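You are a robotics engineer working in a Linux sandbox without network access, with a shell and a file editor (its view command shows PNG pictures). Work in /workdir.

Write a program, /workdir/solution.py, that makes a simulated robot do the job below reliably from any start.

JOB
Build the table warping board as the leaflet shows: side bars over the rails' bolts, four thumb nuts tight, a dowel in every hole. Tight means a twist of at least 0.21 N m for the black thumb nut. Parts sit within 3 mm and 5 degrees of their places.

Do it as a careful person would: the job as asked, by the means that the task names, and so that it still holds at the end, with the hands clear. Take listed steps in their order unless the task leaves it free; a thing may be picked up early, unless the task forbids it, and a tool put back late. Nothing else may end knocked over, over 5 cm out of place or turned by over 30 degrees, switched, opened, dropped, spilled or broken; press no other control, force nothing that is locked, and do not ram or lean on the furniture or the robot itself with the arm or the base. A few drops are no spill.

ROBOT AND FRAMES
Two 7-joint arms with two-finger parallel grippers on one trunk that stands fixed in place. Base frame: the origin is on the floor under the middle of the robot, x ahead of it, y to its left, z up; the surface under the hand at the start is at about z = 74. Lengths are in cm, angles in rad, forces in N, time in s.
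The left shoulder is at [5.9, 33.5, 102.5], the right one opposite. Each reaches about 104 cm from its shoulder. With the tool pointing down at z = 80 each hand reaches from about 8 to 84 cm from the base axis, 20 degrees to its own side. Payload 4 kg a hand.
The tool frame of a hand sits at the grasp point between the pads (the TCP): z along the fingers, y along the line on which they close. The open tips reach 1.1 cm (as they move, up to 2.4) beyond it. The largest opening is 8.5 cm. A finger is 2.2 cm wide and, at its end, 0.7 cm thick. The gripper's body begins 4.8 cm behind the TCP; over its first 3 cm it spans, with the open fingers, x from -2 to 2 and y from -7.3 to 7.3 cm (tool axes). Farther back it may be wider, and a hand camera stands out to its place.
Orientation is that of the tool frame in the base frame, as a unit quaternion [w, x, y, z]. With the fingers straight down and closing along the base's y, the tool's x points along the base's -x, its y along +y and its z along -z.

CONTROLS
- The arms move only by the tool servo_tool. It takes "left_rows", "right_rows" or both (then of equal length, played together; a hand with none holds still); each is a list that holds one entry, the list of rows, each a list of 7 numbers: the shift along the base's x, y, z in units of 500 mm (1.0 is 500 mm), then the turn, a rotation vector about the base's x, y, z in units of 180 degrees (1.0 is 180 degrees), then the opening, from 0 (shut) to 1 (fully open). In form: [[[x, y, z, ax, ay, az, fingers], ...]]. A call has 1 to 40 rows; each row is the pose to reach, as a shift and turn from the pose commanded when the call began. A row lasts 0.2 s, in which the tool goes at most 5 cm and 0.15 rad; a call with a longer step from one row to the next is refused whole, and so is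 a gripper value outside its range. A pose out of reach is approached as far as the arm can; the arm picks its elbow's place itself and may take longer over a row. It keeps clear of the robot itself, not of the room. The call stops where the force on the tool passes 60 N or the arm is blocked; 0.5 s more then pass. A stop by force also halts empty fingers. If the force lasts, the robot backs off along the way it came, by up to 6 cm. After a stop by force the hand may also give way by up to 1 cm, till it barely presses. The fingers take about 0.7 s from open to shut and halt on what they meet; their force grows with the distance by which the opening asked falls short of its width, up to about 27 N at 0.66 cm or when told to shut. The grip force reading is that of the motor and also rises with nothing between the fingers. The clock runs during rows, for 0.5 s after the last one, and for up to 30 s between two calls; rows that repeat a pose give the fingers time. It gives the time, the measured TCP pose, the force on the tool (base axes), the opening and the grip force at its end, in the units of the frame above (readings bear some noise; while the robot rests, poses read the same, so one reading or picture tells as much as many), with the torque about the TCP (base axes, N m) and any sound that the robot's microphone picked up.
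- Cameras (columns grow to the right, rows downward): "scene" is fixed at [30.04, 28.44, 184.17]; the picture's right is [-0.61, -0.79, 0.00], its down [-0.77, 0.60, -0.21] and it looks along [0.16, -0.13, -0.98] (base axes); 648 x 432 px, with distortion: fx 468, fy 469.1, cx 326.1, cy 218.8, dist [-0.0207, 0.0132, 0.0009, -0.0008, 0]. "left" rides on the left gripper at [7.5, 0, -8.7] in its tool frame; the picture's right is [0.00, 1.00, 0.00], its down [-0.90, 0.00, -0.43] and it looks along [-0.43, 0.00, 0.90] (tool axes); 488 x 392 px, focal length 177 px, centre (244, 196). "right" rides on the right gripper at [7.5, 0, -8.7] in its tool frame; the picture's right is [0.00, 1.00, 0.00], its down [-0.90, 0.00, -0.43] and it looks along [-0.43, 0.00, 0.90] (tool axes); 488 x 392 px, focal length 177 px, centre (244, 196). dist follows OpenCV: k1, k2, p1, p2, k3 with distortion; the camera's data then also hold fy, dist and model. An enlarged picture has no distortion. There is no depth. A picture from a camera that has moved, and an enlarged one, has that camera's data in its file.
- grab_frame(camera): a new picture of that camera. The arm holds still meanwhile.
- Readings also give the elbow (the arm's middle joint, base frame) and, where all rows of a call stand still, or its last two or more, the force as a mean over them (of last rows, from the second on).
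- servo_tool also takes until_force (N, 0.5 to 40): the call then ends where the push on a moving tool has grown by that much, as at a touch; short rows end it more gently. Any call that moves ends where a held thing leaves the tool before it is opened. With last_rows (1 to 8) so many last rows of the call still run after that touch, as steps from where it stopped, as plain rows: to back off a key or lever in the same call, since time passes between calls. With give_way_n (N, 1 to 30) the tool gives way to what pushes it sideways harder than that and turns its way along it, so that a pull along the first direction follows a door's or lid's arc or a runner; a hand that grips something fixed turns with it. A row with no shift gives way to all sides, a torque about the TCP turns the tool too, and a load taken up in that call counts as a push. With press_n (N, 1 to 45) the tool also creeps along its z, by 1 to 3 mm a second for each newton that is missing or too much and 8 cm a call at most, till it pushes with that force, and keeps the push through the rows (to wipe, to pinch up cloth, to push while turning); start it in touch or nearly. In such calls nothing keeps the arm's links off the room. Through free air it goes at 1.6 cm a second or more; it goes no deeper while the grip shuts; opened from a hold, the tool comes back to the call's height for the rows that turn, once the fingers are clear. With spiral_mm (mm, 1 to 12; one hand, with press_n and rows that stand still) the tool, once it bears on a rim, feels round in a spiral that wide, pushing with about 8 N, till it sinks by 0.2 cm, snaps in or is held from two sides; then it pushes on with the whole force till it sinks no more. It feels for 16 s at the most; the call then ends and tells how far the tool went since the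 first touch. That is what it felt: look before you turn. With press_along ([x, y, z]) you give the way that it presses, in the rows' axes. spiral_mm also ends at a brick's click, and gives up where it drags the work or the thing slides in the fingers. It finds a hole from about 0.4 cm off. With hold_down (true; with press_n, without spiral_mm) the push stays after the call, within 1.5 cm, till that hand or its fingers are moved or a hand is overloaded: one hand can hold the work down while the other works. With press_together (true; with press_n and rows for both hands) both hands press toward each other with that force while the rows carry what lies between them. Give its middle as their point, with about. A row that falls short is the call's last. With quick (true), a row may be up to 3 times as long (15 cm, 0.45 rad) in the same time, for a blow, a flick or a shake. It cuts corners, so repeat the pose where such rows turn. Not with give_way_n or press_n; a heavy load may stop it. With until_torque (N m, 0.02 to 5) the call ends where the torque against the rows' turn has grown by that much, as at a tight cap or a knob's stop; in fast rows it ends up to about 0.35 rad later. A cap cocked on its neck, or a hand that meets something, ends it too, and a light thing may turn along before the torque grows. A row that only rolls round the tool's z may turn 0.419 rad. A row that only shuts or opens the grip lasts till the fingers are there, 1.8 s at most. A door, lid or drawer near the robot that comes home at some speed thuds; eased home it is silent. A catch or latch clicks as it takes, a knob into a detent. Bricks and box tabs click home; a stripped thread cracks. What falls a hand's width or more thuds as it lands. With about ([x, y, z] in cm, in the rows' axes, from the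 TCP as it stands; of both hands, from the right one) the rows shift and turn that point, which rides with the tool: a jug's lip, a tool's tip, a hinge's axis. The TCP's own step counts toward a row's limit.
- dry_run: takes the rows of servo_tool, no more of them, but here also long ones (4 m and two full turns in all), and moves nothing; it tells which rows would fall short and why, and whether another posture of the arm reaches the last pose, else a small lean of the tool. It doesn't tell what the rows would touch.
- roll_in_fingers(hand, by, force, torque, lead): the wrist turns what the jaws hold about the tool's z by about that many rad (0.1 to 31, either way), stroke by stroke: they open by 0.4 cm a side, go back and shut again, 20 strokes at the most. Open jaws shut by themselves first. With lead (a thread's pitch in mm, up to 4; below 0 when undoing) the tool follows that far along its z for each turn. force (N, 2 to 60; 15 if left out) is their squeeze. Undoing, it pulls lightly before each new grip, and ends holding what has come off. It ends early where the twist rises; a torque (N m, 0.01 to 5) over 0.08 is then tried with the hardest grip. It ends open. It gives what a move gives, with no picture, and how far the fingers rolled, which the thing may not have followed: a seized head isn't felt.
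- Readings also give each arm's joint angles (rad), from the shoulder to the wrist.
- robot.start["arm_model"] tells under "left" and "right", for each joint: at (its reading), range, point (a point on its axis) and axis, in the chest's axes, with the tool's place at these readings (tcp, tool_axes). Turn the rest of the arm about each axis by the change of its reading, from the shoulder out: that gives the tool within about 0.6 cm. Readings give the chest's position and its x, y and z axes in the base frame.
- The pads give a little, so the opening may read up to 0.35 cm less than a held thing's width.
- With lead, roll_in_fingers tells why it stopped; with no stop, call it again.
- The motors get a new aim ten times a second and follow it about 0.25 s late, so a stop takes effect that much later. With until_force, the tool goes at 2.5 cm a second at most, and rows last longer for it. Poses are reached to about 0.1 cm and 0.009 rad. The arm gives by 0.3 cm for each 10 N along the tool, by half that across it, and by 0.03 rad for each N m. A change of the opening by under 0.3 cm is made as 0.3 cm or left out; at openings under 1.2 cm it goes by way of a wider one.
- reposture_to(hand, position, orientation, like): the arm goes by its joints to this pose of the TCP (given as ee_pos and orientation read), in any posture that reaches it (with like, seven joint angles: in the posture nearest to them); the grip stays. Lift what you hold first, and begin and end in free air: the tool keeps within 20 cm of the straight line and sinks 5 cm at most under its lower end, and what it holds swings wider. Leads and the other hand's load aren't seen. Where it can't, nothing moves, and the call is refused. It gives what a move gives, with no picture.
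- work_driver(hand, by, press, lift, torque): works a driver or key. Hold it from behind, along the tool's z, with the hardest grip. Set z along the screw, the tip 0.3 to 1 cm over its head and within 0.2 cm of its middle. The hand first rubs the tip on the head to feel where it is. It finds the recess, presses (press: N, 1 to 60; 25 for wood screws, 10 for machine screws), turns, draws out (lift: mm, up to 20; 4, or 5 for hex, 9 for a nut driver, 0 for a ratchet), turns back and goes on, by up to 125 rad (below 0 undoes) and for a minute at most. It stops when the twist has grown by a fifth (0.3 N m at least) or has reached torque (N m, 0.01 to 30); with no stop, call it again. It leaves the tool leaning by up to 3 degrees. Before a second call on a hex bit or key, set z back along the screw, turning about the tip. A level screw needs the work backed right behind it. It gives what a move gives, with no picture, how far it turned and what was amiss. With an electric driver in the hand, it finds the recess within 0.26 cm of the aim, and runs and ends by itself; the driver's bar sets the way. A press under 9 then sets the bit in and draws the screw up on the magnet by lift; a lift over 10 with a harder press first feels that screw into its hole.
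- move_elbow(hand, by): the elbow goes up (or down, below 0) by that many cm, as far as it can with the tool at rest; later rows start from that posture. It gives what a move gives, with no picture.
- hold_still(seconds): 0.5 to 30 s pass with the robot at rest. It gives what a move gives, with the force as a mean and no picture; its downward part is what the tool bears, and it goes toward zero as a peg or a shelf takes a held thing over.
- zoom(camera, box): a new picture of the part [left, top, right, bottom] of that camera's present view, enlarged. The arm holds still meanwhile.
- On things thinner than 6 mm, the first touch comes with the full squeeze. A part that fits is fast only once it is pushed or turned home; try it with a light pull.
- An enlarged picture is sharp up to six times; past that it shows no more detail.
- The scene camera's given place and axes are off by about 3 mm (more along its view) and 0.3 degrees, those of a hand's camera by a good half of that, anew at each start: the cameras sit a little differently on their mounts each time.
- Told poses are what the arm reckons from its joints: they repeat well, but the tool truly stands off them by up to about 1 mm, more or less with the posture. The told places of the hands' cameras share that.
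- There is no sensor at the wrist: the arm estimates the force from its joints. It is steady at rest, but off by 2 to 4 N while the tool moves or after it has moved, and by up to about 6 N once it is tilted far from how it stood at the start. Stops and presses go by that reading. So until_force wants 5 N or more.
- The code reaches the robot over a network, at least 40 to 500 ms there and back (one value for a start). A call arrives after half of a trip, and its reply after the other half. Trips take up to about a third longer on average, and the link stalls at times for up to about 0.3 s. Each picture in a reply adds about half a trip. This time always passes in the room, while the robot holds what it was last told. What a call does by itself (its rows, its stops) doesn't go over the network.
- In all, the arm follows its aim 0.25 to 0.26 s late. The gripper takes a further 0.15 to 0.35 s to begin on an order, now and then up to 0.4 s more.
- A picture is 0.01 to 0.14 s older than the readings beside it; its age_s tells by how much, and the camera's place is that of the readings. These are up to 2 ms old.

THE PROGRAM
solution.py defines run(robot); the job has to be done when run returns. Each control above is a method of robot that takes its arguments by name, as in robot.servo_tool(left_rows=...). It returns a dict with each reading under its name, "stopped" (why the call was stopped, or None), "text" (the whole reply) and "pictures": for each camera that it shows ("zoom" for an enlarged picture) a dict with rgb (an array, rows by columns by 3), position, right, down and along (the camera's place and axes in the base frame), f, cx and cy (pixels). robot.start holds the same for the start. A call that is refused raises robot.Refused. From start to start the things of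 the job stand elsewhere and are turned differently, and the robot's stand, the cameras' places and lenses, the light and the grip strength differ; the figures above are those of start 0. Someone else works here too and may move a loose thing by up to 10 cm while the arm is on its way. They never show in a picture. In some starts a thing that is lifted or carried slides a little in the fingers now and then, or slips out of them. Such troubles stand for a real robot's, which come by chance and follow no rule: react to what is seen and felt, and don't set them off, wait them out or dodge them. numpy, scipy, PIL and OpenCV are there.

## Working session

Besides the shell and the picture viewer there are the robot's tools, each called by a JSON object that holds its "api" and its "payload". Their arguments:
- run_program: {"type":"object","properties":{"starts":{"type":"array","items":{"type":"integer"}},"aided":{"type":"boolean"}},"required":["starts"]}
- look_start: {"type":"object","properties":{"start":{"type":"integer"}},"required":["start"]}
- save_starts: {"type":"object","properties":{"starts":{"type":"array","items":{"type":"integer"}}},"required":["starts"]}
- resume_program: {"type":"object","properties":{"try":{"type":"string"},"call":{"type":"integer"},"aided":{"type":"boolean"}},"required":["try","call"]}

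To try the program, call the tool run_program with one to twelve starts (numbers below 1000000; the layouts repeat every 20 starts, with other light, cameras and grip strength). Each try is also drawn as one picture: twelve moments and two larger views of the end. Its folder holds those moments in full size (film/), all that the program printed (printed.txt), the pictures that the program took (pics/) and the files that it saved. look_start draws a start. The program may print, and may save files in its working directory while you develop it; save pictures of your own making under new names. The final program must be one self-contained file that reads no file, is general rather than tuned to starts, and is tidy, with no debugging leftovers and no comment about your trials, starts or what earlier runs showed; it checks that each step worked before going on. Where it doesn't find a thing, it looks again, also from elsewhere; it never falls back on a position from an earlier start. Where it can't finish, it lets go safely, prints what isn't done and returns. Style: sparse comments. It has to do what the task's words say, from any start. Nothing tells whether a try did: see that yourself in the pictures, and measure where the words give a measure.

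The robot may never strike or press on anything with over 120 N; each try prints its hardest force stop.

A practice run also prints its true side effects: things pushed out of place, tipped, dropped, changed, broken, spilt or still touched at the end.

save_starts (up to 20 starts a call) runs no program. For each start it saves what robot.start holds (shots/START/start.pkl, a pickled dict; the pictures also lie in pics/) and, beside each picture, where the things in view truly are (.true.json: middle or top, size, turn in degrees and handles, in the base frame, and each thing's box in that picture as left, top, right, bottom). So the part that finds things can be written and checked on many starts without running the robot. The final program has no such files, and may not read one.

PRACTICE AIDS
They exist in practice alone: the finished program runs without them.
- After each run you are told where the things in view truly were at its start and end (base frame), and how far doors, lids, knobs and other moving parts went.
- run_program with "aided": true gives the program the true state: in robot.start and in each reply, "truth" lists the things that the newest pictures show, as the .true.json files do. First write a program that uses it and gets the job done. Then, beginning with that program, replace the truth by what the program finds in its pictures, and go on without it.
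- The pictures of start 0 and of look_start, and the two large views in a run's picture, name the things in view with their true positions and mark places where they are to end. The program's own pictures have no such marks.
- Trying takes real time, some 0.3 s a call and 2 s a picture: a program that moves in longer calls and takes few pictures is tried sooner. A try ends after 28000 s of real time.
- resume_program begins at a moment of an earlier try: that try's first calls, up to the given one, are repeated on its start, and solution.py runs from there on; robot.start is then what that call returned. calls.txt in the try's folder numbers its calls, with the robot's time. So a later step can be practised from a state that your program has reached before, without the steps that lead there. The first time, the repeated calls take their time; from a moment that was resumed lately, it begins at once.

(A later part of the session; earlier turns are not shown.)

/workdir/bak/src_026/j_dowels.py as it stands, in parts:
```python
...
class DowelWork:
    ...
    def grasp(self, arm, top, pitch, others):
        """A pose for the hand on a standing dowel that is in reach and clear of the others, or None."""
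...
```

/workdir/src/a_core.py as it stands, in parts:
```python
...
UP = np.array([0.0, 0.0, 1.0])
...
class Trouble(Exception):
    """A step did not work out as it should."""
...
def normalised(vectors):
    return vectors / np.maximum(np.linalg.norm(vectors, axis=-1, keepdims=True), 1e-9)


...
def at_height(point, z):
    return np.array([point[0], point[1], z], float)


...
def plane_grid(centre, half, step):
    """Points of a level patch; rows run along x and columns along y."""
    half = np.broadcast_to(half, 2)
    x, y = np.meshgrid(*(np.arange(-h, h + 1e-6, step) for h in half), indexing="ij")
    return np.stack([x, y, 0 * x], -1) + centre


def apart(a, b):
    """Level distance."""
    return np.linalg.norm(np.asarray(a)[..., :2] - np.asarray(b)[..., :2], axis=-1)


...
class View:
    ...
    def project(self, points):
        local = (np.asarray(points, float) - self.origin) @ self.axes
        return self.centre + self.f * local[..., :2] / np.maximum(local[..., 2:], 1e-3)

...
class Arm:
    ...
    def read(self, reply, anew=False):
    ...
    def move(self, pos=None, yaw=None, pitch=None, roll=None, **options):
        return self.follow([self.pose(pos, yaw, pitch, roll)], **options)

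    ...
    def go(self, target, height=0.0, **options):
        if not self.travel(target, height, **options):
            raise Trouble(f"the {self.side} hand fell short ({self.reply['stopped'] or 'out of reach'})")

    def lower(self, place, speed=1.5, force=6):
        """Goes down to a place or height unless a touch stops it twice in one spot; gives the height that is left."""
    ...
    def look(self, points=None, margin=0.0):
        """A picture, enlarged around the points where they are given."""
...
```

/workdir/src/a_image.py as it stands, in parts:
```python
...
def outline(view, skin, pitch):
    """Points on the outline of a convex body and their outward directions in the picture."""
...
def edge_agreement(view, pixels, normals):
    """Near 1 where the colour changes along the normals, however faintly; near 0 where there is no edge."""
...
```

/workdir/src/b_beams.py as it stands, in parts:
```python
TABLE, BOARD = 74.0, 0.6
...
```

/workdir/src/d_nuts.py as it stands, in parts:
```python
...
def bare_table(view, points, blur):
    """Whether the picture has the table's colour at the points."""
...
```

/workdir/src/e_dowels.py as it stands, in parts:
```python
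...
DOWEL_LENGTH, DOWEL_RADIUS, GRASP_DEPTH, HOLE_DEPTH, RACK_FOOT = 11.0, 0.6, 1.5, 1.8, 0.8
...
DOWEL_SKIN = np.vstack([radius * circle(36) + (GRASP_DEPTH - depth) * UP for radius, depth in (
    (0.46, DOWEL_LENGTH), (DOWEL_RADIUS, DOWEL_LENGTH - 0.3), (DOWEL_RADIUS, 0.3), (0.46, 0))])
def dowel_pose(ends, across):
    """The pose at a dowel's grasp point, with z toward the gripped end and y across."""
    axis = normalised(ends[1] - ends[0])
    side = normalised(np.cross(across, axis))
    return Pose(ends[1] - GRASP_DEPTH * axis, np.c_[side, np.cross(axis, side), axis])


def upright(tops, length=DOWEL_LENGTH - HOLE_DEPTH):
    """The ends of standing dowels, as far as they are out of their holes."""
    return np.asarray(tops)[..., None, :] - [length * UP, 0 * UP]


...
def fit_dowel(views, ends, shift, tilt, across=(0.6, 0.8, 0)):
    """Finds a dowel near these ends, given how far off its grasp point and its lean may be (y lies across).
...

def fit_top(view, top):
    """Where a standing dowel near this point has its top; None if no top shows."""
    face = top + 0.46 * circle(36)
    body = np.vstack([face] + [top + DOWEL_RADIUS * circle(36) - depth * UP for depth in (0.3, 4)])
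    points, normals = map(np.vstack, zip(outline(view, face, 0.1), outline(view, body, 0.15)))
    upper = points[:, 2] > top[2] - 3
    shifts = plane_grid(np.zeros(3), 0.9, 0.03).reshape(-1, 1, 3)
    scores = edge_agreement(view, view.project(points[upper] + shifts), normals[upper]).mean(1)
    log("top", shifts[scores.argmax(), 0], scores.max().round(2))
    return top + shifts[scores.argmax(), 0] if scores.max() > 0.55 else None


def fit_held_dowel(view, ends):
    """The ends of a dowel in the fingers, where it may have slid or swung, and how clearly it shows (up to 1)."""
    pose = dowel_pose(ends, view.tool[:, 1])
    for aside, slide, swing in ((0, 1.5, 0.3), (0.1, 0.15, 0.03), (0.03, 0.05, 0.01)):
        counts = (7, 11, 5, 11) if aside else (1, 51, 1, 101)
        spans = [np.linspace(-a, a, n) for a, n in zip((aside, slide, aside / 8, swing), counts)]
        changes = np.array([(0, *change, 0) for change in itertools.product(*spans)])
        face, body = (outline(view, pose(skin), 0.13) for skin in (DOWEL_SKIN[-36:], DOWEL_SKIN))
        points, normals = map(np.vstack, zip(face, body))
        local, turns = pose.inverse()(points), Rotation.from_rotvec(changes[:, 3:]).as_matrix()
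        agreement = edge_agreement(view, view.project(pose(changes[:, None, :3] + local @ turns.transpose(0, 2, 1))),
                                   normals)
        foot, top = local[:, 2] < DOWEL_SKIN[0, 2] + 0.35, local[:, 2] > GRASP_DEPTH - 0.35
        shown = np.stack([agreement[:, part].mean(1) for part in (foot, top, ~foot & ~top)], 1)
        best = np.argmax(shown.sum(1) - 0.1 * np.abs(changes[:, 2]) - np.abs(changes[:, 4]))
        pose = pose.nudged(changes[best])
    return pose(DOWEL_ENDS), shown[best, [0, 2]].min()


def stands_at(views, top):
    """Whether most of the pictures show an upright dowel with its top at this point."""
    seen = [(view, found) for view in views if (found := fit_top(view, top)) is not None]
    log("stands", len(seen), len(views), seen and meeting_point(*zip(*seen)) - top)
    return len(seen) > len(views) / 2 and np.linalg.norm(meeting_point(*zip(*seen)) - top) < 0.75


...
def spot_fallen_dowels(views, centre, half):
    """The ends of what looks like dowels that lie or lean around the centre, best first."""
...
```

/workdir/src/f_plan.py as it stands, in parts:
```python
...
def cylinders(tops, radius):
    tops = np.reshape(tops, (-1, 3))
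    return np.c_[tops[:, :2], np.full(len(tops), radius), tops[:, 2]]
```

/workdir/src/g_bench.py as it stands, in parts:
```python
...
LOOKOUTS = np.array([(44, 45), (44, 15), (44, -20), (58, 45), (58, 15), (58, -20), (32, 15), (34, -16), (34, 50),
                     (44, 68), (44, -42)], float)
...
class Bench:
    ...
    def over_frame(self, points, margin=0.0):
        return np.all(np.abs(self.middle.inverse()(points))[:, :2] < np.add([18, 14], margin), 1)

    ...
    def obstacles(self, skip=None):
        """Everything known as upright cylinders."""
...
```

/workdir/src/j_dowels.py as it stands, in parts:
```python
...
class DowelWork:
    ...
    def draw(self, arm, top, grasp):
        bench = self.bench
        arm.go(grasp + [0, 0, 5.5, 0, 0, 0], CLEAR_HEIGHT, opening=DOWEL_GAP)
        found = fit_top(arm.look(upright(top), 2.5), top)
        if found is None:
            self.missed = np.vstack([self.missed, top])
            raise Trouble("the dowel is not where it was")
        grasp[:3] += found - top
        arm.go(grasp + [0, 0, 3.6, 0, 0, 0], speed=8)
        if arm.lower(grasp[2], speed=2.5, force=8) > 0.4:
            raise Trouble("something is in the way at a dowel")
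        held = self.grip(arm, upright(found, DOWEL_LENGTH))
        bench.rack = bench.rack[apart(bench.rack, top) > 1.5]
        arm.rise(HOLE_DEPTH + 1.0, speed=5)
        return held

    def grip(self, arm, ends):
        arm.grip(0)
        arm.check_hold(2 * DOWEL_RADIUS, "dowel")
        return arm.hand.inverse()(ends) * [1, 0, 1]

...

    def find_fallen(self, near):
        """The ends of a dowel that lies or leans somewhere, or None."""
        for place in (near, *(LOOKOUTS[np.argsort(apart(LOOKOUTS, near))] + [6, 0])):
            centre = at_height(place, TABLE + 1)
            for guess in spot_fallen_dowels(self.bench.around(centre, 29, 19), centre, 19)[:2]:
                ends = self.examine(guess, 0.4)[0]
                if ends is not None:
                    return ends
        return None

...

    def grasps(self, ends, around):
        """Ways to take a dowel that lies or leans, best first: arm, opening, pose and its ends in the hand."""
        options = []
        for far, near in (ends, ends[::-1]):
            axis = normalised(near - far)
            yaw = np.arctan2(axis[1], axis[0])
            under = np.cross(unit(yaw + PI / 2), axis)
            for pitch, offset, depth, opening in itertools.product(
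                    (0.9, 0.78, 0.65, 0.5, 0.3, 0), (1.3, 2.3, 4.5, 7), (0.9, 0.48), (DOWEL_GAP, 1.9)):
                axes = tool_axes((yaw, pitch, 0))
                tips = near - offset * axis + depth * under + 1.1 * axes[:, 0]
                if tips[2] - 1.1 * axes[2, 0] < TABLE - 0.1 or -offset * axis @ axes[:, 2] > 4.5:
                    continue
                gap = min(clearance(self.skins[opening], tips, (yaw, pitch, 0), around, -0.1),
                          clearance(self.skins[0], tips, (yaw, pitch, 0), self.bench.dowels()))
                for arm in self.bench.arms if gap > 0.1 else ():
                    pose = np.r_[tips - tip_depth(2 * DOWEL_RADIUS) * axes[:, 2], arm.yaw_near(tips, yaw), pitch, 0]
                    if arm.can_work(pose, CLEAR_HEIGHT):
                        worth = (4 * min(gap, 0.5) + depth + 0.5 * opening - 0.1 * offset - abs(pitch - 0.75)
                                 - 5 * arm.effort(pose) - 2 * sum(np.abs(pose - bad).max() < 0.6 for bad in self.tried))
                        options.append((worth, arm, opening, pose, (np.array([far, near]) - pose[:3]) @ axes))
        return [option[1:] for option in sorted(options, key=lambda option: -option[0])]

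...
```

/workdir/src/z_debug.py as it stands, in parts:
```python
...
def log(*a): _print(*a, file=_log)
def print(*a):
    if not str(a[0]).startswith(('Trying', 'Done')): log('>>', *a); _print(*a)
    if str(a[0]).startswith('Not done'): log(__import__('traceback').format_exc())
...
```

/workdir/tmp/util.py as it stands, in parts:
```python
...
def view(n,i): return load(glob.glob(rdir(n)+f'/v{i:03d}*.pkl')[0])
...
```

```bash
cd /workdir && cat > tmp/fl.py <<'E'
import glob, re, numpy as np
for f in sorted(glob.glob('runs/*/log.txt')):
    last = None
    for l in open(f):
        if l.startswith('fallen ['):
            v = np.array([float(x) for x in re.findall(r'-?\d+\.?\d*', l)])
            if len(v) != 9: continue
            dz = abs(v[2] - v[5]); p = v[6:].prod()
            if dz > 3.6 and p > 0.3: print(f[5:-8], v, round(dz, 1), round(p, 2))
E
python3 tmp/fl.py | cut -c1-140 | head -40; W=170 ./lv 051_start406 | grep -n -E "FORCED|TROUBLE|rack |fallen|stands 0|to stand|>>" | cut -c1-150 | tail -42
```

```text
031_start14 [54.9  25.37 76.07 54.94 30.16 85.97  1.    1.    0.45] 9.9 0.45
031_start14 [54.9  25.37 76.07 54.94 30.14 85.98  1.    1.    0.44] 9.9 0.44
031_start14 [52.88  7.75 78.54 52.62 17.97 74.47  0.51  1.    0.82] 4.1 0.42
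031_start14 [52.89  7.79 78.54 52.62 18.   74.47  0.51  1.    0.84] 4.1 0.43
031_start16 [45.66 -7.44 74.54 47.55  2.51 78.82  1.    1.    0.78] 4.3 0.78
031_start16 [45.65 -7.44 74.54 47.55  2.54 78.78  1.    1.    0.78] 4.2 0.78
031_start17 [54.79 26.53 76.09 55.31 31.25 86.01  1.    0.85  0.52] 9.9 0.44
031_start17 [54.79 26.56 76.13 55.31 31.26 86.06  0.99  0.86  0.55] 9.9 0.47
031_start8 [54.37 29.69 75.95 53.85 34.4  85.88  0.99  0.91  0.59] 9.9 0.53
031_start8 [54.35 29.67 75.97 53.84 34.38 85.9   0.99  0.91  0.64] 9.9 0.58
032_start0 [42.44 -7.64 74.48 36.5   0.63 78.62  1.    1.    1.  ] 4.1 1.0
032_start0 [42.45 -7.64 74.5  36.5   0.64 78.61  1.    1.    0.99] 4.1 0.99
032_start17 [44.17 29.87 74.42 44.02 40.26 78.05  1.    1.    1.  ] 3.6 1.0
032_start17 [49.91 -8.1  78.56 46.41  1.49 74.45  1.    1.    1.  ] 4.1 1.0
032_start17 [49.94 -8.11 78.6  46.44  1.46 74.47  1.    1.    1.  ] 4.1 1.0
032_start17 [56.28 12.81 78.61 46.5  15.86 74.6   0.82  1.    1.  ] 4.0 0.82
032_start17 [56.29 12.78 78.55 46.5  15.83 74.55  0.77  1.    1.  ] 4.0 0.77
032_start4 [43.4  27.25 78.84 45.1  37.2  74.47  1.    1.    1.  ] 4.4 1.0
032_start4 [43.39 27.26 78.84 45.1  37.21 74.46  1.    1.    1.  ] 4.4 1.0
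039_start114 [46.23 26.61 74.48 55.96 29.83 78.47  0.92  1.    0.57] 4.0 0.52
039_start114 [46.22 26.59 74.49 55.98 29.83 78.39  0.93  1.    0.6 ] 3.9 0.56
051_start401 [50.56 61.14 77.04 53.15 65.01 87.01  0.55  0.97  0.91] 10.0 0.49
051_start401 [50.62 61.21 77.78 53.19 64.94 87.81  0.64  0.97  0.81] 10.0 0.5
051_start401 [38.01 59.51 74.26 39.82 61.13 84.99  0.64  0.62  0.76] 10.7 0.3
52:46/140: FORCED MOVE left [0.62 6.73 0.  ]
54:47/142: TROUBLE the side bar has moved
58:49/147: TROUBLE the load is not in the fingers
72:64/194: rack 12 [[44.5, -15.8], [44.7, -20.4], [49.1, -15.8], [49.1, -20.4], [44.7, -25.0], [49.1, -25.0], [53.7, -15.8], [53.7, -20.4], [49.1, -29
79:68/201: FORCED MOVE nut [-2.5  -5.21  0.  ]
81:69/203: TROUBLE the thumb nut has moved
151:101/328: FORCED MOVE nut [3.05 0.51 0.  ]
153:102/332: TROUBLE the thumb nut has moved
230:136/466: rack 12 [[44.5, -15.8], [44.5, -20.4], [49.1, -15.8], [49.1, -20.4], [49.1, -25.0], [44.7, -25.0], [53.7, -15.8], [53.7, -20.4], [49.1, -
256:144/509: FORCED MOVE rack [-2.22 -5.75  0.  ]
259:145/511: TROUBLE the dowel is not where it was
264:149/522: stands 0 3 []
266:152/529: rack 10 [[44.7, -24.9], [44.7, -20.3], [44.7, -15.9], [49.1, -20.3], [49.3, -24.9], [44.7, -29.3], [49.1, -29.3], [53.7, -20.3], [53.7, -
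304:164/589: FORCED MOVE frame [ 5.55 -0.96  0.  ]
335:175/650: TROUBLE the left hand fell short (out of reach)
343:183/672: rack 4 [[44.6, -24.9], [44.6, -29.3], [49.2, -29.3], [53.6, -29.3]]
358:187/692: FORCED MOVE rack [ 5.57 -2.14  0.  ]
361:188/694: TROUBLE the dowel is not where it was
366:192/702: stands 0 3 []
368:195/708: rack 3 [[44.6, -29.5], [49.2, -29.5], [53.6, -29.3]]
441:216/789: stands 0 3 []
442:216/789: TROUBLE a hole has lost its dowel
447:220/797: stands 0 3 []
449:223/804: rack 0 []
451:229/818: fallen? [np.float32(0.1), np.float32(0.07), np.float32(0.06), np.float32(0.05)]
452:232/824: fallen? [np.float32(0.21), np.float32(0.13), np.float32(0.1), np.float32(0.09)]
453:235/830: fallen [56.19 59.61 84.3 ] [55.65 63.69 74.1 ] [0.36 0.33 0.1 ]
454:238/836: fallen [54.98 58.4  84.19] [56.07 62.89 74.21] [0.18 0.33 0.26]
455:241/842: fallen? []
456:244/848: fallen? [np.float32(0.19), np.float32(0.04), np.float32(0.03), np.float32(0.03)]
457:247/854: fallen [36.51 25.78 85.51] [35.44 27.23 74.66] [0. 1. 0.]
458:250/860: fallen? [np.float32(0.18), np.float32(0.15), np.float32(0.1), np.float32(0.09)]
459:253/866: fallen [59.32 15.04 84.01] [62.48 18.12 73.94] [0.56 0.26 0.65]
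460:256/872: fallen [62.3  16.84 83.39] [67.67 20.52 74.52] [0.58 0.58 0.63]
461:259/878: fallen? [np.float32(0.23), np.float32(0.14), np.float32(0.13), np.float32(0.12)]
462:262/884: fallen [61.68 60.7  86.69] [59.67 65.3  76.9 ] [0.3  0.28 0.36]
463:265/890: fallen [57.84 56.43 85.34] [55.4  62.56 76.54] [0.2  0.19 0.45]
464:268/896: fallen? [np.float32(1.0), np.float32(0.42), np.float32(0.06), np.float32(0.06)]
465:271/902: fallen [59.   16.44 74.69] [68.98 21.07 74.67] [1. 1. 1.]
466:274/908: fallen [59.02 16.46 74.68] [69.   21.08 74.65] [1. 1. 1.]
471:278/927: fallen [45.92  5.03 74.66] [40.57 14.64 74.71] [1. 1. 1.]
472:278/927: to stand right 2.8 [45.08  6.53 76.78  5.22  0.65  0.  ] [41.91 11.53 83.27  5.4  -0.93  0.  ]
```

```bash
cd /workdir && cp -r src bak/src_051 && python3 - <<'E'
import re
p='src/e_dowels.py'; s=open(p).read()
old=s[s.index('def fit_top('):s.index('def fit_held_dowel(')]
new='''def fit_standing(view, top, leans=(0,)):
    """The ends of a dowel with its top near this point and its foot under that or so far aside; or None."""
    aside, found = normalised(np.cross(UP, top - view.origin)), []
    shifts = plane_grid(np.zeros(3), 0.9, 0.03).reshape(-1, 1, 3)
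    for lean in leans:
        ends = upright(top, DOWEL_LENGTH) + np.outer([lean, 0], aside)
        skin = dowel_pose(ends, aside)(DOWEL_SKIN)
        points, normals = map(np.vstack, zip(outline(view, skin[-36:], 0.1), outline(view, skin, 0.15)))
        upper = points[:, 2] > top[2] - 3
        scores = edge_agreement(view, view.project(points[upper] + shifts), normals[upper]).mean(1)
        found.append((scores.max() - 0.04 * abs(lean), ends + shifts[scores.argmax()]))
    score, ends = max(found, key=lambda entry: entry[0])
    log("top", ends[1] - top, score.round(2), "lean", apart(*ends).round(2))
    return ends if score > 0.55 else None


'''
s=s.replace(old,new)
s=s.replace("seen = [(view, found) for view in views if (found := fit_top(view, top)) is not None]","seen = [(view, ends[1]) for view in views if (ends := fit_standing(view, top)) is not None]")
open(p,'w').write(s)
p='src/j_dowels.py'; s=open(p).read()
old=s[s.index('        found = fit_top(arm.look'):s.index('        bench.rack = bench.rack[apart(bench.rack, top) > 1.5]')]
new='''        ends = fit_standing(arm.look(upright(top), 2.5), top, np.linspace(-1.5, 1.5, 11))
        if ends is None or apart(ends[1], top) > 0.75:
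            self.missed = np.vstack([self.missed, top])
            raise Trouble("the dowel is not where it was")
        grasp[:3] += ends[1] - top
        arm.go(grasp + [0, 0, 3.6, 0, 0, 0], speed=8)
        if arm.lower(grasp[2], speed=2.5, force=8) > 0.4:
            raise Trouble("something is in the way at a dowel")
        if apart(*ends) > 0.4:
            # The fingers set a leaning dowel upright, so that it does not drag the rack along.
            lean, ends[1, :2] = (ends[1] - ends[0]) * [1, 1, 0], ends[0, :2]
            arm.move(arm.aim[:3] - lean, speed=2)
        held = self.grip(arm, ends)
'''
s=s.replace(old,new)
old=s[s.index('    def find_fallen('):s.index('    def grasps(')]
new='''    def could_rest(self, ends):
        """Whether a dowel could stay like this: nearly level, or else caught in the frame or the rack."""
        low, high = np.sort(ends[:, 2]) - TABLE
        caught = self.bench.over_frame(ends, 1.0).any() or (apart(self.bench.rack_body, ends.mean(0)) < 6).any()
        return low < 5 and high - low < (10.5 if caught else 5.5)

    def find_fallen(self, near):
        """The ends of a dowel that lies or leans somewhere, or None."""
        for place in (near, *(LOOKOUTS[np.argsort(apart(LOOKOUTS, near))] + [6, 0])):
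            centre = at_height(place, TABLE + 1)
            guesses = spot_fallen_dowels(self.bench.around(centre, 29, 19), centre, 19)
            for guess in list(filter(self.could_rest, guesses))[:2]:
                ends = self.examine(guess, 0.4)[0]
                if ends is not None:
                    return ends
        return None

    def examine(self, guess, shift):
        """The ends of a fallen dowel from close by (None if it is not there), and all that is around it."""
        views = self.bench.around(guess.mean(0), 16.5, 9)
        ends, shown = fit_dowel(views, guess, shift, 0.05)
        log("fallen", *ends, shown)
        grid = plane_grid(at_height(ends.mean(0), TABLE + BOARD), 8.5, 0.4)
        raised = ~np.any([bare_table(view, grid, 1.5) for view in views], 0)
        raised &= apart(grid[:, :, None], np.linspace(*ends, 30)).min(-1) > DOWEL_RADIUS + 0.3
        around = np.vstack([self.bench.obstacles(), cylinders(grid[raised], 0.2)])
        sure = shown.prod() > 0.35 and (shown[0] > 0.8 or np.ptp(ends[:, 2]) < 5.5)
        return ends if sure and self.could_rest(ends) else None, around

'''
s=s.replace(old,new)
open(p,'w').write(s)
E
grep -n "fit_top" src/*.py; cat tmp/pv.py | head -20; cat tmp/stats.py | head -40
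```

```text
import sys, os, json, cv2, numpy as np, glob
sys.path.insert(0, '/workdir/tmp')
from pl import pics
np.set_printoptions(suppress=True, precision=2, linewidth=200)
def log(*a): print(*a)
exec(''.join(open(f).read() for f in sorted(glob.glob('/workdir/src/[a-y]_*.py'))))
def pview(run, k, mount=np.zeros(6)):
    f = [f for f in pics(run) if int(os.path.basename(f).split('_')[0]) == k][0]
    d = json.load(open(f)); d['rgb'] = cv2.imread(f[:-5] + '.png')[..., ::-1]
    v = View(d, np.zeros(3), np.zeros(6))
    return View(d, np.array(d['position']) - v.tool @ CAMERA_PLACE, mount)
def draw(v, pts, col=(255, 0, 255), im=None):
    im = np.ascontiguousarray(v.rgb.astype(np.uint8)[..., ::-1]) if im is None else im
    for p in v.project(np.reshape(pts, (-1, 3))): cv2.circle(im, tuple(int(c) for c in p), 2, col, -1)
    return im
import glob, re, sys, numpy as np, collections
lo = int(sys.argv[1]); hi = int(sys.argv[2]) if len(sys.argv) > 2 else 999
S = collections.defaultdict(list)
def nums(s): return [float(x) for x in re.findall(r'-?\d+\.?\d*(?:e-?\d+)?', s)]
for f in sorted(glob.glob('/workdir/runs/*/log.txt')):
    r, s = re.search(r'(\d+)_start(\d+)', f).groups()
    if not lo <= int(r) <= hi: continue
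    v = None
    for l in open(f):
        if l.startswith('  view'): v = l.split()[1]
        if l.startswith('  '): continue
        n = nums(l); tag = f'{int(r)}.{s}:{v}'
        if l.startswith('shows'): S['shows>.5'].append((n[0], tag))
        elif l.startswith('held'): S['held>.5'].append((n[0], tag))
        elif l.startswith('follow'): S['follow>.65'].append((n[-1], tag))
        elif l.startswith('nut 2'): S['nut2>.68/.58'].append((n[-1], tag))
        elif l.startswith('nut 3'): S['nut3>.5'].append((n[-1], tag))
        elif l.startswith('bolt'): S['bolt>.5'].append((n[-1], tag))
        elif l.startswith('in hand') and l.count('[') == 2 and len(n) == 8: S['nut in hand>.6'].append((n[4], tag))
        elif l.startswith('in hand'): S['dowel in hand>.55'].append((n[6], tag))
        elif l.startswith('hole'): S['hole>.4'].append((n[-1], tag))
        elif l.startswith('top '): S['top>.55'].append((n[-1], tag))
        elif l.startswith('tops') and n: S['tops>.33'].append((min(n), tag))
        elif l.startswith('fallen ') and n: S['fallen>.35'].append((np.prod(n[-3:]), tag))
        elif l.startswith('lies'): S['lies>.35'].append((n[6], tag))
        elif l.startswith('in rack') and len(n) >= 9: S['rack top'].append((n[8], tag))
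for k, v in S.items():
    v.sort(); x = np.array([a for a, _ in v])
    print(k, len(v), 'pct', np.percentile(x, [2, 5, 15, 50]).round(2), ' '.join(f'{a:.2f}@{t}' for a, t in v[:int(sys.argv[3]) if len(sys.argv) > 3 else 7]))
```

```bash
cd /workdir && cat src/i_nuts.py
```

```text
NUT_WIDTH, NUT_LEAD, NUT_TURNS = 2.68, 0.1, 42.0
NUT_TORQUES = (0.33, 0.29, 0.26)
NUT_BODY = np.vstack([NUT_RADIUS * circle(8) - depth * UP for depth in (0, NUT_HEIGHT)])
# How far the fingertips go past the middle of a nut, and how far they are shifted upward along their width.
BITES = ((0.55, 0), (0.3, 0), (0.12, 0), (0.12, 0.3), (0.08, 0.6))
# A nut let go at the first five of these tilts settles upright, at the next four on its edge, at the last upside down.
RELAY_TILTS = np.array([0, 3, -3, 5, -5, 10, -10, 12, -12, 20]) * PI / 20
# The pitch is that of the hand against the nut, the gap that between the hand and other things.
NutGrasp = namedtuple("NutGrasp", "arm opening pose pitch gap")


class NutWork:
    """Sets the thumb nuts on the bolts and runs them tight."""

    def __init__(self, bench):
        self.bench, self.beams = bench, bench.beams
        self.brought, self.threaded, self.blocked = set(), set(), []
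        self.skins = {opening: hand_skin(opening) for opening in (4.2, 3.4)}

    def fit_all(self):
        bench = self.bench
        bench.attempt(lambda: calibrate(bench.right, bench.locate("right"), CLEAR_HEIGHT), bench.let_go, 3)
        bench.find_rack()
        for bolt in BOLTS:
            bench.attempt(lambda: self.fit(bolt), self.recover, 8)

    def recover(self):
        """Looks for the nut where the lower hand is."""
        place = min(self.bench.arms, key=lambda arm: arm.pos[2]).pos
        self.bench.let_go()
        self.bench.spot_nuts(self.bench.lookout(np.maximum(place - [3, 0, 0], [32, -40, 0])))

    def follow_beams(self):
        self.bench.measure_frame(self.bench.follow_frame(), BAR_PLACES)

    def fit(self, bolt):
        self.follow_beams()
        for _ in range(8):
            if bolt not in self.brought:
                self.bring(bolt)
        self.tighten(bolt)
        if bolt == BOLTS[0]:
            self.square(bolt)

    def bolt_point(self, bolt):
        """Where a bolt passes the upper face of its bar."""
        rail, bar = bolt
        on_rail = self.beams[rail](bolt_place("head", bar))
        on_bar = self.beams[bar]([12 * np.sign(self.beams[bar].inverse()(on_rail)[0]), 0, THICK])
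        return at_height(on_bar + np.clip(on_rail - on_bar, -0.1, 0.1) / 2, TABLE + THICK)

    def examine(self, arm, point, level=False):
        """The pose of the nut near a point, from two pictures; None if there is no nut."""
        arm.go(arm.viewpoint(point, 15.5, ahead=5.5), CLEAR_HEIGHT, opening=FULL_OPENING)
        views = [arm.look(point, 4.5)]
        spots = spots_near(views[0], point)
        nut, share = max((fit_nut(views, Pose.flat(top, 0), 0.5, 0.05) for top in spots), key=lambda fit: fit[1])
        log("nut 1", nut.pos, round(share, 2))
        if share < 0.55 and len(spots) == 1:
            return None
        eye = views[0].origin - arm.pos
        places = [at_height(nut.pos - eye + way, arm.aim[2]) for way in 7.5 * circle(8)]
        places = [place for place in places if arm.reach_margin(place, arm.aim[3:]) > 0] or [arm.aim[:3]]

        def worth(place):
            sight = np.linspace(nut.pos, (nut.pos + place + eye) / 2, 6)
            return apart(sight[:, None], self.bench.dowels()).min(initial=3) + 0.5 * min(apart(place, arm.pos), 8)

        arm.move(max(places, key=worth))
        views.append(arm.look(nut.pos, 3.0))
        nut, share = fit_nut(views, nut, 0.5, 0.01) if level else fit_loose_nut(views, nut.pos)
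        log("nut 2", nut(NUT_MIDDLE), round(np.arccos(nut.axes[2, 2].clip(-1, 1)), 3), round(share, 2))
        return nut if share > (0.58 if level else 0.68) and nut(NUT_MIDDLE)[2] > TABLE + 0.1 else None

    def loose_nuts(self, bolt):
        """Finds nuts one by one: the plain ones first, of those any on the frame, then what lies well for this bolt."""
        bench = self.bench
        places = bench.lookouts(bench.rack.mean(0) - [8, 0, 0])
        fitted = np.reshape([self.bolt_point(other) for other in self.brought], (-1, 3))
        passed, missing = fitted, len(BOLTS) - len(fitted)
        while missing:
            spots = bench.nuts[apart(bench.nuts[:, None], passed).min(1, initial=9) > 2]
            if len(spots):
                far = apart(spots, bench.left.shoulder) * (1 if bolt[1] == "right" else -1)
                worth = far + 100 * bench.over_frame(spots[:, :3], 3) + 1000 * np.minimum(spots[:, 3], 1.15)
                point = spots[np.argmax(worth), :3]
                passed, bench.nuts = np.vstack([passed, point]), bench.nuts[apart(bench.nuts, point) > 0]
                arm = bench.nearest_arm(at_height(point, CLEAR_HEIGHT))
                nut = self.examine(arm, point)
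                if nut is not None and apart(fitted, nut.pos).min(initial=9) > 1:
                    bench.note_nut(nut(NUT_MIDDLE) - NUT_MIDDLE)
                    passed, missing = np.vstack([passed, nut(NUT_MIDDLE)]), missing - 1
                    yield nut, self.surroundings(arm, nut(NUT_MIDDLE))
            elif (arm := next(places, None)) is not None:
                bench.spot_nuts(arm)
            else:
                return

    def surroundings(self, arm, middle):
        """The obstacles around a nut; what is not bare table is taken to be as high as the tray."""
        grid, known = plane_grid(at_height(middle, TABLE + BOARD), 5.0, 0.5), self.bench.obstacles()
        raised = ~bare_table(arm.look(middle, 6.0), grid, 2.0) & (apart(grid, middle) > NUT_RADIUS + 0.5)
        return np.vstack([known[apart(known, middle) > 0.01], cylinders(grid[raised] - 0.25 * UP, 0.1)])

    def grasps(self, nut, obstacles):
        """The ways to take a nut across its rim, best first."""
        middle, options = nut(NUT_MIDDLE), []
        pitches, spins = np.arange(-20, 20) * PI / 20, np.arange(24) * PI / 12
        for pitch, spin, opening in itertools.product(pitches, spins, self.skins):
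            axes, skin = nut.axes @ tool_axes((spin, pitch, 0)), self.skins[opening]
            if axes[2, 2] > -0.66 or abs(axes[2, 1]) > 0.5:
                continue
            for depth, shift in BITES:
                tips = middle + axes @ [shift * np.sign(axes[2, 0]), 0, depth]
                if (tips + skin @ axes.T)[:, 2].min() < TABLE + 0.1:
                    continue
                gap = clearance(skin, tips, tool_angles(axes, 0), obstacles)
                gap -= sum(apart(tips, other.pos) < 1.5 and abs(axes[:, 1] @ other.axes[:, 1]) > 0.9
                           for other in self.blocked)
                worth = (4 * min(gap, 0.5) + depth - shift + 0.2 * opening
                         - 1.5 * abs(wrap(pitch, PI / 2)) - abs(axes[2, 1]))
                for arm in self.bench.arms:
                    pose = np.r_[tips - tip_depth(NUT_WIDTH) * axes[:, 2], tool_angles(axes, arm.easy_yaw(tips))]
                    if arm.can_work(pose, CLEAR_HEIGHT):
                        options.append((worth - arm.effort(pose), NutGrasp(arm, opening, pose, pitch, gap)))
                if gap > 0.5:
                    break
        return [grasp for _, grasp in sorted(options, key=lambda option: -option[0])]

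    def landings(self, point, tilt, obstacles, arm, pitch):
        """The poses, easiest first, in which a hand can set a nut on a bolt (no tilt given) or on the table."""
        pitch, found = wrap(pitch + (tilt or 0)), []
        if abs(pitch) > (0.32 if tilt is None else 0.8):
            return found
        for yaw in arm.easy_yaw(point) + np.array(sorted(np.linspace(-2.1, 2.1, 15), key=abs)):
            angles, tips = (yaw, pitch, 0), [point + UP + back * unit(yaw) for back in (0, 2)]
            poses = [facing(at, tip_depth(NUT_WIDTH), angles, 0) for at in tips]
            if (all(arm.can_work(pose, CLEAR_HEIGHT) for pose in poses)
                    and all(clearance(self.skins[4.2], at, angles, obstacles) > 0.8 for at in tips)):
                found.append(poses[0])
        return found

    def plan(self, bolt):
        """A nut and a way to take it to the bolt, or else into the frame, there to lie as nearly upright as may be."""
        relays = self.bench.middle([[6, 0, 0], [0, 3, 0], [-6, 0, 0]])
        goals = [(self.bolt_point(bolt), None)] + [(point, tilt) for tilt in RELAY_TILTS for point in relays]
        best, best_gap = None, -np.inf
        for nut, obstacles in self.loose_nuts(bolt):
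            grasps = self.grasps(nut, obstacles)
            for point, tilt in goals:
                near = self.bench.dowels() if tilt is None else obstacles
                landings = functools.lru_cache(None)(functools.partial(self.landings, point, tilt, near))
                for grasp in grasps:
                    ends = landings(grasp.arm, grasp.pitch) if grasp.gap > best_gap else ()
                    end = next((end for end in ends if grasp.arm.can_turn(grasp.pose, end)), None)
                    if end is not None:
                        best, best_gap = (nut, obstacles, grasp, point, end[3], tilt), grasp.gap
                        if best_gap > 0.15:
                            return best
        if best is None:
            raise Trouble("no thumb nut is to be seen within reach")
        return best

    def bring(self, bolt):
        nut, obstacles, grasp, point, yaw, tilt = self.plan(bolt)
        log("plan", grasp.arm.side, grasp.opening, grasp.pose[:3], np.degrees(grasp.pose[3:]).round(), round(grasp.pitch, 2), round(grasp.gap, 2), np.degrees(yaw).round(), point, tilt)
        if grasp.gap < -0.2:
            return self.drag(nut, obstacles)
        arm, held = grasp.arm, self.pick(nut, grasp)
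        if tilt is None:
            self.put_on(arm, held, point, yaw)
            self.brought.add(bolt)
        else:
            goal = nut_pose(point, yaw, tilt)
            goal.pos[2] += TABLE - goal(NUT_BODY)[:, 2].min()
            end = arm.pose_for(goal, held, yaw)
            self.bench.carry(arm, held(NUT_BODY), detours(arm.aim, end))
            arm.lower(end[2] - 0.3)
            self.bench.note_nut(at_height(point, TABLE + NUT_HEIGHT))
        arm.grip(4.0)
        arm.rise(3)

    def drag(self, nut, obstacles):
        """Slides a nut toward more room."""
        middle, heights, skin, options = nut(NUT_MIDDLE), nut(NUT_BODY)[:, 2], hand_skin(0), []
        for way, yaw, arm in itertools.product(circle(16), np.arange(8) * PI / 8, self.bench.arms):
            tips, angles = at_height(middle + 0.4 * way, heights.max()), (arm.yaw_near(middle, yaw, PI), 0, 0)
            pose = np.r_[tips + tip_depth(0) * UP, angles]
            if arm.can_work(pose, CLEAR_HEIGHT):
                gap = min(clearance(skin, tips + step * way, angles, obstacles, 0.1) for step in (0, 2, 4))
                room = room_at(at_height(middle, heights.min()) + np.outer([1, 2.5, 4], way), obstacles, 0)
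                options.append((8 * min(gap, 0.3) + np.minimum(room, 3).sum() - arm.effort(pose), arm, pose, 4 * way))
        if not options:
            raise Trouble("a thumb nut cannot be got at")
        _, arm, pose, stroke = max(options, key=lambda option: option[0])
        log("drag nut", arm.side, pose, stroke)
        self.bench.drag(arm, pose, stroke)
        self.bench.nuts = self.bench.nuts[apart(self.bench.nuts, middle) > 1]
        self.bench.note_nut(middle - NUT_MIDDLE + 0.8 * stroke)

    def pick(self, nut, grasp):
        """Grips a nut; gives its pose in the hand."""
        arm, across = grasp.arm, tool_axes(grasp.pose[3:])[:, 1]
        back = np.r_[UP - across[2] * across, 0, 0, 0]
        arm.go(grasp.pose + 3 * back, CLEAR_HEIGHT, opening=grasp.opening, speed=12)
        found, share = fit_nut([arm.look(nut.pos, 3.0)], nut, (0.4, 0.4, 0.05), 0.01)
        log("nut 3", found.pos - nut.pos, share)
        if share < 0.5:
            raise Trouble("the thumb nut has moved")
        pose = grasp.pose + np.r_[found.pos - nut.pos, 0, 0, 0]
        arm.go(pose + 1.6 * back, speed=6)
        if arm.lower(pose[:3], force=8) > 0.3:
            self.blocked.append(Pose(found(NUT_MIDDLE), arm.axes))
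            raise Trouble("something is in the way at the thumb nut")
        arm.grip(0)
        arm.check_hold(NUT_WIDTH, "thumb nut")
        self.bench.nuts = self.bench.nuts[apart(self.bench.nuts, nut(NUT_MIDDLE)) > 1]
        return Pose(arm.hand.inverse()(found.pos) * [1, 0, 1], tool_axes((0, grasp.pitch, 0)).T)

    def put_on(self, arm, held, point, yaw):
        """Carries the nut in the fingers to a bolt and lowers it over the tip."""
        def above(gap, back):
            top = point + (BOLT_TOP - THICK + NUT_HEIGHT + gap) * UP + back * unit(yaw)
            return arm.pose_for(Pose.flat(top, yaw), held, yaw)

        def see():
            arm.check_hold(NUT_WIDTH, "thumb nut")
            view = arm.look([point, arm.hand(held.pos)], 2.5)
            nut, share = fit_held_nut(view, arm.hand * held)
            log("in hand", (arm.hand * held).inverse()(nut.pos), round(nut.tilt, 3), round(share, 2), nut.pos - point)
            if share < 0.6:
                raise Trouble("the thumb nut cannot be made out in the fingers")
            return view, arm.hand.inverse() * nut

        def sunk():
            return arm.hand(held.pos)[2] < point[2] + BOLT_TOP - THICK + NUT_HEIGHT - 0.21

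        self.bench.carry(arm, held(NUT_BODY), detours(arm.aim, above(1.2, 2.0)))
        for _ in range(3):
            arm.go(above(1.2, 2.0), speed=6)
            view, held = see()
            point, clear = fit_bolt(view, point)
            log("bolt", point, round(clear, 2))
            if clear < 0.5:
                raise Trouble("the bolt is not where it was")
            # The hand gives a little toward its camera as it presses.
            arm.settle(above(0.3, 0.04), [held(-NUT_HEIGHT * UP)], speed=6)
            arm.lower(above(-1.0, 0)[2], speed=1.0)
            log("nut down", arm.hand(held.pos)[2] - point[2] - 2.4)
            if not sunk():
                arm.move(press_n=8, spiral_mm=4, press_along=[0, 0, -1], rest=2)
                log("spiral", arm.hand(held.pos) - point - 2.4 * UP)
            held = see()[1]
            if sunk() and arm.hand(held.pos)[2] > point[2] + NUT_HEIGHT + 0.1 and apart(arm.hand(held.pos), point) < 1:
                return
            arm.rise(1.5, speed=4)
        raise Trouble("the thumb nut does not go over its bolt")

    def nut_on_bolt(self, bolt):
        """The arm that serves a bolt, and the pose of the nut on it."""
        point = self.bolt_point(bolt) + 1.7 * UP
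        arm = self.bench.nearest_arm(point + 1.4 * UP)
        nut = self.examine(arm, point, level=True)
        if nut is None or apart(nut.pos, point) > 1.1 or not -0.47 < nut.pos[2] - point[2] < 0.8:
            if bolt not in self.threaded:
                self.brought.discard(bolt)
            raise Trouble("the thumb nut is not on its bolt")
        log("on bolt", nut.pos - self.bolt_point(bolt))
        return arm, nut

    def over_nut(self, bolt):
        """Takes a hand down around the nut on a bolt; gives the arm and that pose."""
        arm, nut = self.nut_on_bolt(bolt)
        pose = arm.pose(nut.pos + (tip_depth(NUT_WIDTH) - 1.0) * UP, arm.easy_yaw(nut.pos) + 1.2)
        arm.go(pose + [0, 0, 1.8, 0, 0, 0], CLEAR_HEIGHT, opening=4.2, speed=12)
        if arm.lower(pose[2], force=8) > 0.3:
            raise Trouble("something is in the way at a bolt")
        return arm, pose

    def run_down(self, arm, pose, slack):
        """Turns a nut with at most this slack until it has twice stood the twist; gives how often it did."""
        total, stops, slips = 0.0, 0, 0
        while stops < 2 and slips < 6:
            arm.go(pose - [0, 0, min(total, slack) * NUT_LEAD / (2 * PI), 0, 0, 0], opening=4.2)
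            reply = self.bench.robot.roll_in_fingers(hand=arm.side, by=5.1, force=15, lead=10 * NUT_LEAD,
                                                     torque=NUT_TORQUES[min(slips, 2)])
            arm.read(reply, anew=True)
            arm.adopt()
            arm.opening = arm.width
            stop = reply["stopped"] or ""
            if stop and "twist" not in stop and "strokes slip" not in stop:
                raise Trouble(f"a thumb nut could not be turned ({stop})")
            total += abs(reply.get("fingers rolled", 0)) if stop else 5.1
            # A weak grip slips round a tight nut before the full twist is reached.
            if "twist" in stop:
                stops += 1
            elif stop or stops or total > slack:
                slips += 1
            log("rolled", reply.get("fingers rolled"), round(total, 1), stops, slips, arm.pos - pose[:3])
        arm.rise(3, opening=4.2)
        return stops

    def tighten(self, bolt):
        stops = self.run_down(*self.over_nut(bolt), NUT_TURNS)
        if stops:
            self.threaded.add(bolt)
        down = self.nut_on_bolt(bolt)[1].pos[2] < self.bolt_point(bolt)[2] + NUT_HEIGHT + 0.26
        if down:
            self.threaded.add(bolt)
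        if bolt not in self.threaded:
            self.brought.discard(bolt)
        if stops < 2 or not down:
            raise Trouble("a thumb nut does not come tight")

    def square(self, bolt):
        """The first tight nut sets the frame's angles: if they are off, it is eased, moved and tightened again."""
        for tolerance in np.linspace(0.12, 0.22, 6):
            self.follow_beams()
            head, bar = self.beams["head"], self.beams[bolt[1]]
            far_end = min((head.inverse() * bar)([[-12, 0, 0], [12, 0, 0]]), key=lambda end: end[1])
            shear = (far_end - bolt_place("foot", bolt[1]))[0]
            log("shear", round(shear, 2))
            if abs(shear) < tolerance:
                return
            arm, pose = self.over_nut(bolt)
            arm.move(yaw=pose[3] - 1.5)
            arm.grip(0)
            arm.move(pose[:3] + 0.02 * UP, pose[3])
            pose[:3] += 0.8 * shear * head.axes[:, 0]
            arm.move(pose[:3], speed=1, rest=2)
            arm.grip(4.2)
            if self.run_down(arm, pose, 3.0) < 2:
                raise Trouble("a thumb nut does not come tight again")
        raise Trouble("the frame does not come square")
```

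```bash
cd /workdir && for d in runs/04[1-9]_start* runs/05[01]_start* runs/03[3-9]_start*; do [ -f $d/log.txt ] && echo "$d $(grep -c '^frame True' $d/log.txt) $(grep -c '^frame False' $d/log.txt)"; done | awk '{t+=$2; f+=$3; if ($3>0) print} END {print t, f}'; cat src/h_frame.py
```

```text
runs/041_start231 8 1
runs/033_start3 1 1
516 2


class FrameWork:
    """Lays out the rails and sets the side bars over their bolts."""

    def __init__(self, bench):
        self.bench, self.arm, self.beams = bench, bench.left, bench.beams
        self.site, self.unfinished = None, None
        self.laid, self.homes, self.trim = [], {}, np.zeros(3)

    def build(self):
        bench = self.bench
        ground = Ground(TABLE)
        for view in bench.survey():
            ground.add(view)
        bench.find_rack()
        bench.spot_nuts(bench.lookout(bench.rack.mean(0) - [8, 0, 0]))
        bench.attempt(lambda: calibrate(self.arm, bench.locate("right"), CLEAR_HEIGHT), bench.let_go, 3)
        head = bench.locate("head")
        self.site = choose_site(ground, head, bench.rack, bench.arms)
        log("site", self.site.pos, np.degrees(self.site.yaw))
        if "left" in self.beams and self.beams["left"].pos[1] < self.beams["right"].pos[1]:
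            self.beams.update(left=self.beams["right"], right=self.beams["left"])
        for _ in range(16):
            if bench.attempt(self.advance, bench.let_go, 8):
                bench.backdrop = ground.backdrop(head, self.site.pos[0] + 4)
                return
        raise Trouble("the frame does not come together")

    def advance(self):
        """Does the next thing that the frame lacks; tells whether it is complete."""
        bench = self.bench
        if self.unfinished:
            bench.locate(self.unfinished[0])
            self.shift(*self.unfinished)
        in_place = "foot" in self.beams and bench.foot_errors().max() < 1
        if not (in_place and bench.measure_frame(bench.view_frame(self.arm), self.laid)):
            for name in ("head", "foot", *self.laid):
                bench.locate(name)
        self.laid = [name for name in self.laid if self.seated(name)]
        loose = [name for name in BAR_PLACES if name not in self.laid]
        amiss = self.rail_amiss()
        if amiss:
            rails = np.vstack([self.beams[rail](HEAD.spine()) for rail in ("head", "foot")] + [amiss[1](HEAD.spine())])
            for name in loose:
                if name in self.homes and apart(bench.locate(name)(BAR.spine())[:, None], rails).min() < 4.5:
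                    return self.shift(name, self.homes[name])
            return self.shift(*amiss)
        if loose:
            name = loose[0]
            self.homes.setdefault(name, bench.locate(name))
            first, second = self.bolts(name)
            self.shift(name, Pose.flat((first + second) / 2, np.arctan2(*(first - second)[1::-1])), True)
        return not loose

    def bolts(self, bar):
        return np.array([self.beams[rail](BAR_PLACES[bar].pos * [1, 0, 0]) for rail in ("head", "foot")])

    def seated(self, bar):
        ends = self.beams[bar]([[-12, 0, 0], [12, 0, 0]])
        return apart(ends[:, None], self.bolts(bar)).min(0).max() < 0.3 and ends[:, 2].max() < TABLE + 0.6

    def rail_amiss(self):
        """A rail that is not in its place, with that place; None if both are."""
        head = self.beams["head"]
        if not self.laid and (apart(head(HEAD.corners), self.site(HEAD.corners)).max() > 0.7 or head.tilt > 0.012):
            return "head", self.site
        along, across = self.bench.foot_errors()
        if along < 0.15 and across < (0.08, 0.14, 0.25)[len(self.laid)]:
            return None
        if max(along, across) < 0.4 and not self.homes:
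            self.trim -= 0.6 * ((head.inverse() * self.beams["foot"]).pos - FOOT_PLACE.pos) * [1, 1, 0]
        return "foot", head * FOOT_PLACE * Pose.flat(self.trim, 0)

    def shift(self, name, goal, over_bolts=False):
        """Takes a beam to its goal."""
        arm, shape, pose = self.arm, SHAPES[name], self.beams[name]
        self.unfinished = name, goal, over_bolts
        goals = [goal, goal * Pose.flat([0, 0, 0], PI)] if shape is BAR else [goal]
        yaws = arm.yaw_near(pose.pos, pose.yaw, PI) + np.array([-PI, 0, PI])

        def strain(option):
            turn = wrap(option[1].yaw - pose.yaw) + option[2]
            ends = option[0] - arm.easy_yaw(pose.pos), option[0] + turn - arm.easy_yaw(goal.pos)
            return np.abs(ends).max() + 0.2 * abs(turn)

        yaw, goal, extra = min(itertools.product(yaws, goals, (0, -2 * PI, 2 * PI)), key=strain)
        held = self.pick(name, yaw)
        end = arm.pose_for(goal, held, yaw + wrap(goal.yaw - pose.yaw) + extra)
        if name == "foot" and self.laid:
            arm.go(end, speed=2)
        else:
            self.carry(name, held, end)
            held = arm.hand.inverse() * fit_held_beam(arm.look(arm.pos - UP, 9), shape, arm.hand * held)
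            self.set_down(shape, goal, held, over_bolts)
        self.beams[name], self.unfinished = goal, None
        if over_bolts:
            self.laid.append(name)
        arm.grip(5.0)
        arm.rise(5)

    def pick(self, name, yaw):
        """Grips a beam by its middle, or near that where there is more room; gives its pose in the hand."""
        arm, shape, pose = self.arm, SHAPES[name], self.beams[name]
        pose = pose if pose.tilt > 0.02 else Pose.flat(pose.pos, pose.yaw)
        axes = pose.axes @ tool_axes((PI * round(wrap(yaw - pose.yaw) / PI), 0, 0))
        angles, obstacles = tool_angles(axes, yaw), self.bench.obstacles(skip=name)

        def worth(option):
            tips = pose([option[0], 0, 0.85])
            reach = arm.reach_margin(tips + tip_depth(4) * UP, angles)
            return min(clearance(hand_skin(option[1]), tips, angles, obstacles), reach, 0.3) - 0.02 * abs(option[0])

        offset, opening = max(itertools.product((0, 2, -2, 4, -4, 6, -6), (5.6, 4.7)), key=worth)
        tips = pose([offset, 0, 0.85])
        grasp = tips - tip_depth(4) * axes[:, 2]
        arm.go(np.r_[grasp - 3 * axes[:, 2], angles], CLEAR_HEIGHT, opening=opening)
        if not shows(arm.look(tips, 9), shape, pose):
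            raise Trouble(f"the {shape.name} has moved")
        if arm.lower(grasp, speed=2.5, force=8) > 0.4:
            raise Trouble(f"something is in the way at the {shape.name}")
        arm.grip(0)
        arm.check_hold(4.0, shape.name)
        held = arm.hand.inverse() * pose
        return Pose(held.pos * [1, 0, 1], np.round(held.axes))

    def carry(self, name, held, end):
        """Carries a beam to above its goal, and turns it where the frame leaves room."""
        arm, shape = self.arm, SHAPES[name]
        start, legs = np.r_[arm.aim[:4], 0, 0], []
        turning = abs(end[3] - start[3]) > 0.7
        if turning or abs(end[1] - start[1]) > 15:
            x, y = (self.site([0, -16, 0]) if turning else end)[:2]
            legs = [np.r_[x, start[1:]], np.r_[x, y, start[2:]], np.r_[x, y, end[2:]]]
        along = np.arange(-shape.length / 2, shape.length / 2 + 0.1)
        try:
            self.bench.carry(arm, held([(x, y, 0) for x in along for y in (-2, 2)]), [[start, *legs, end]], name)
        finally:
            self.beams[name] = Pose.flat(at_height(arm.hand(held.pos), TABLE), (arm.hand * held).yaw)

    def set_down(self, shape, goal, held, over_bolts):
        arm = self.arm
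        target = arm.pose_for(goal, held)
        hover = 0.4 + (BOLT_TOP - LAP) * over_bolts
        arm.settle(target + [0, 0, hover, 0, 0, 0], held(shape.spine()[[0, -1]]), 0.05, speed=6)
        arm.lower(target[2] - 0.3, speed=1.2)
        log("down", arm.pos[2] - target[2])
        for _ in range(2):
            if over_bolts and arm.pos[2] > target[2] + 0.4:
                arm.move(press_n=10, spiral_mm=3, rest=2)
                log("spiral", arm.pos[2] - target[2])
```

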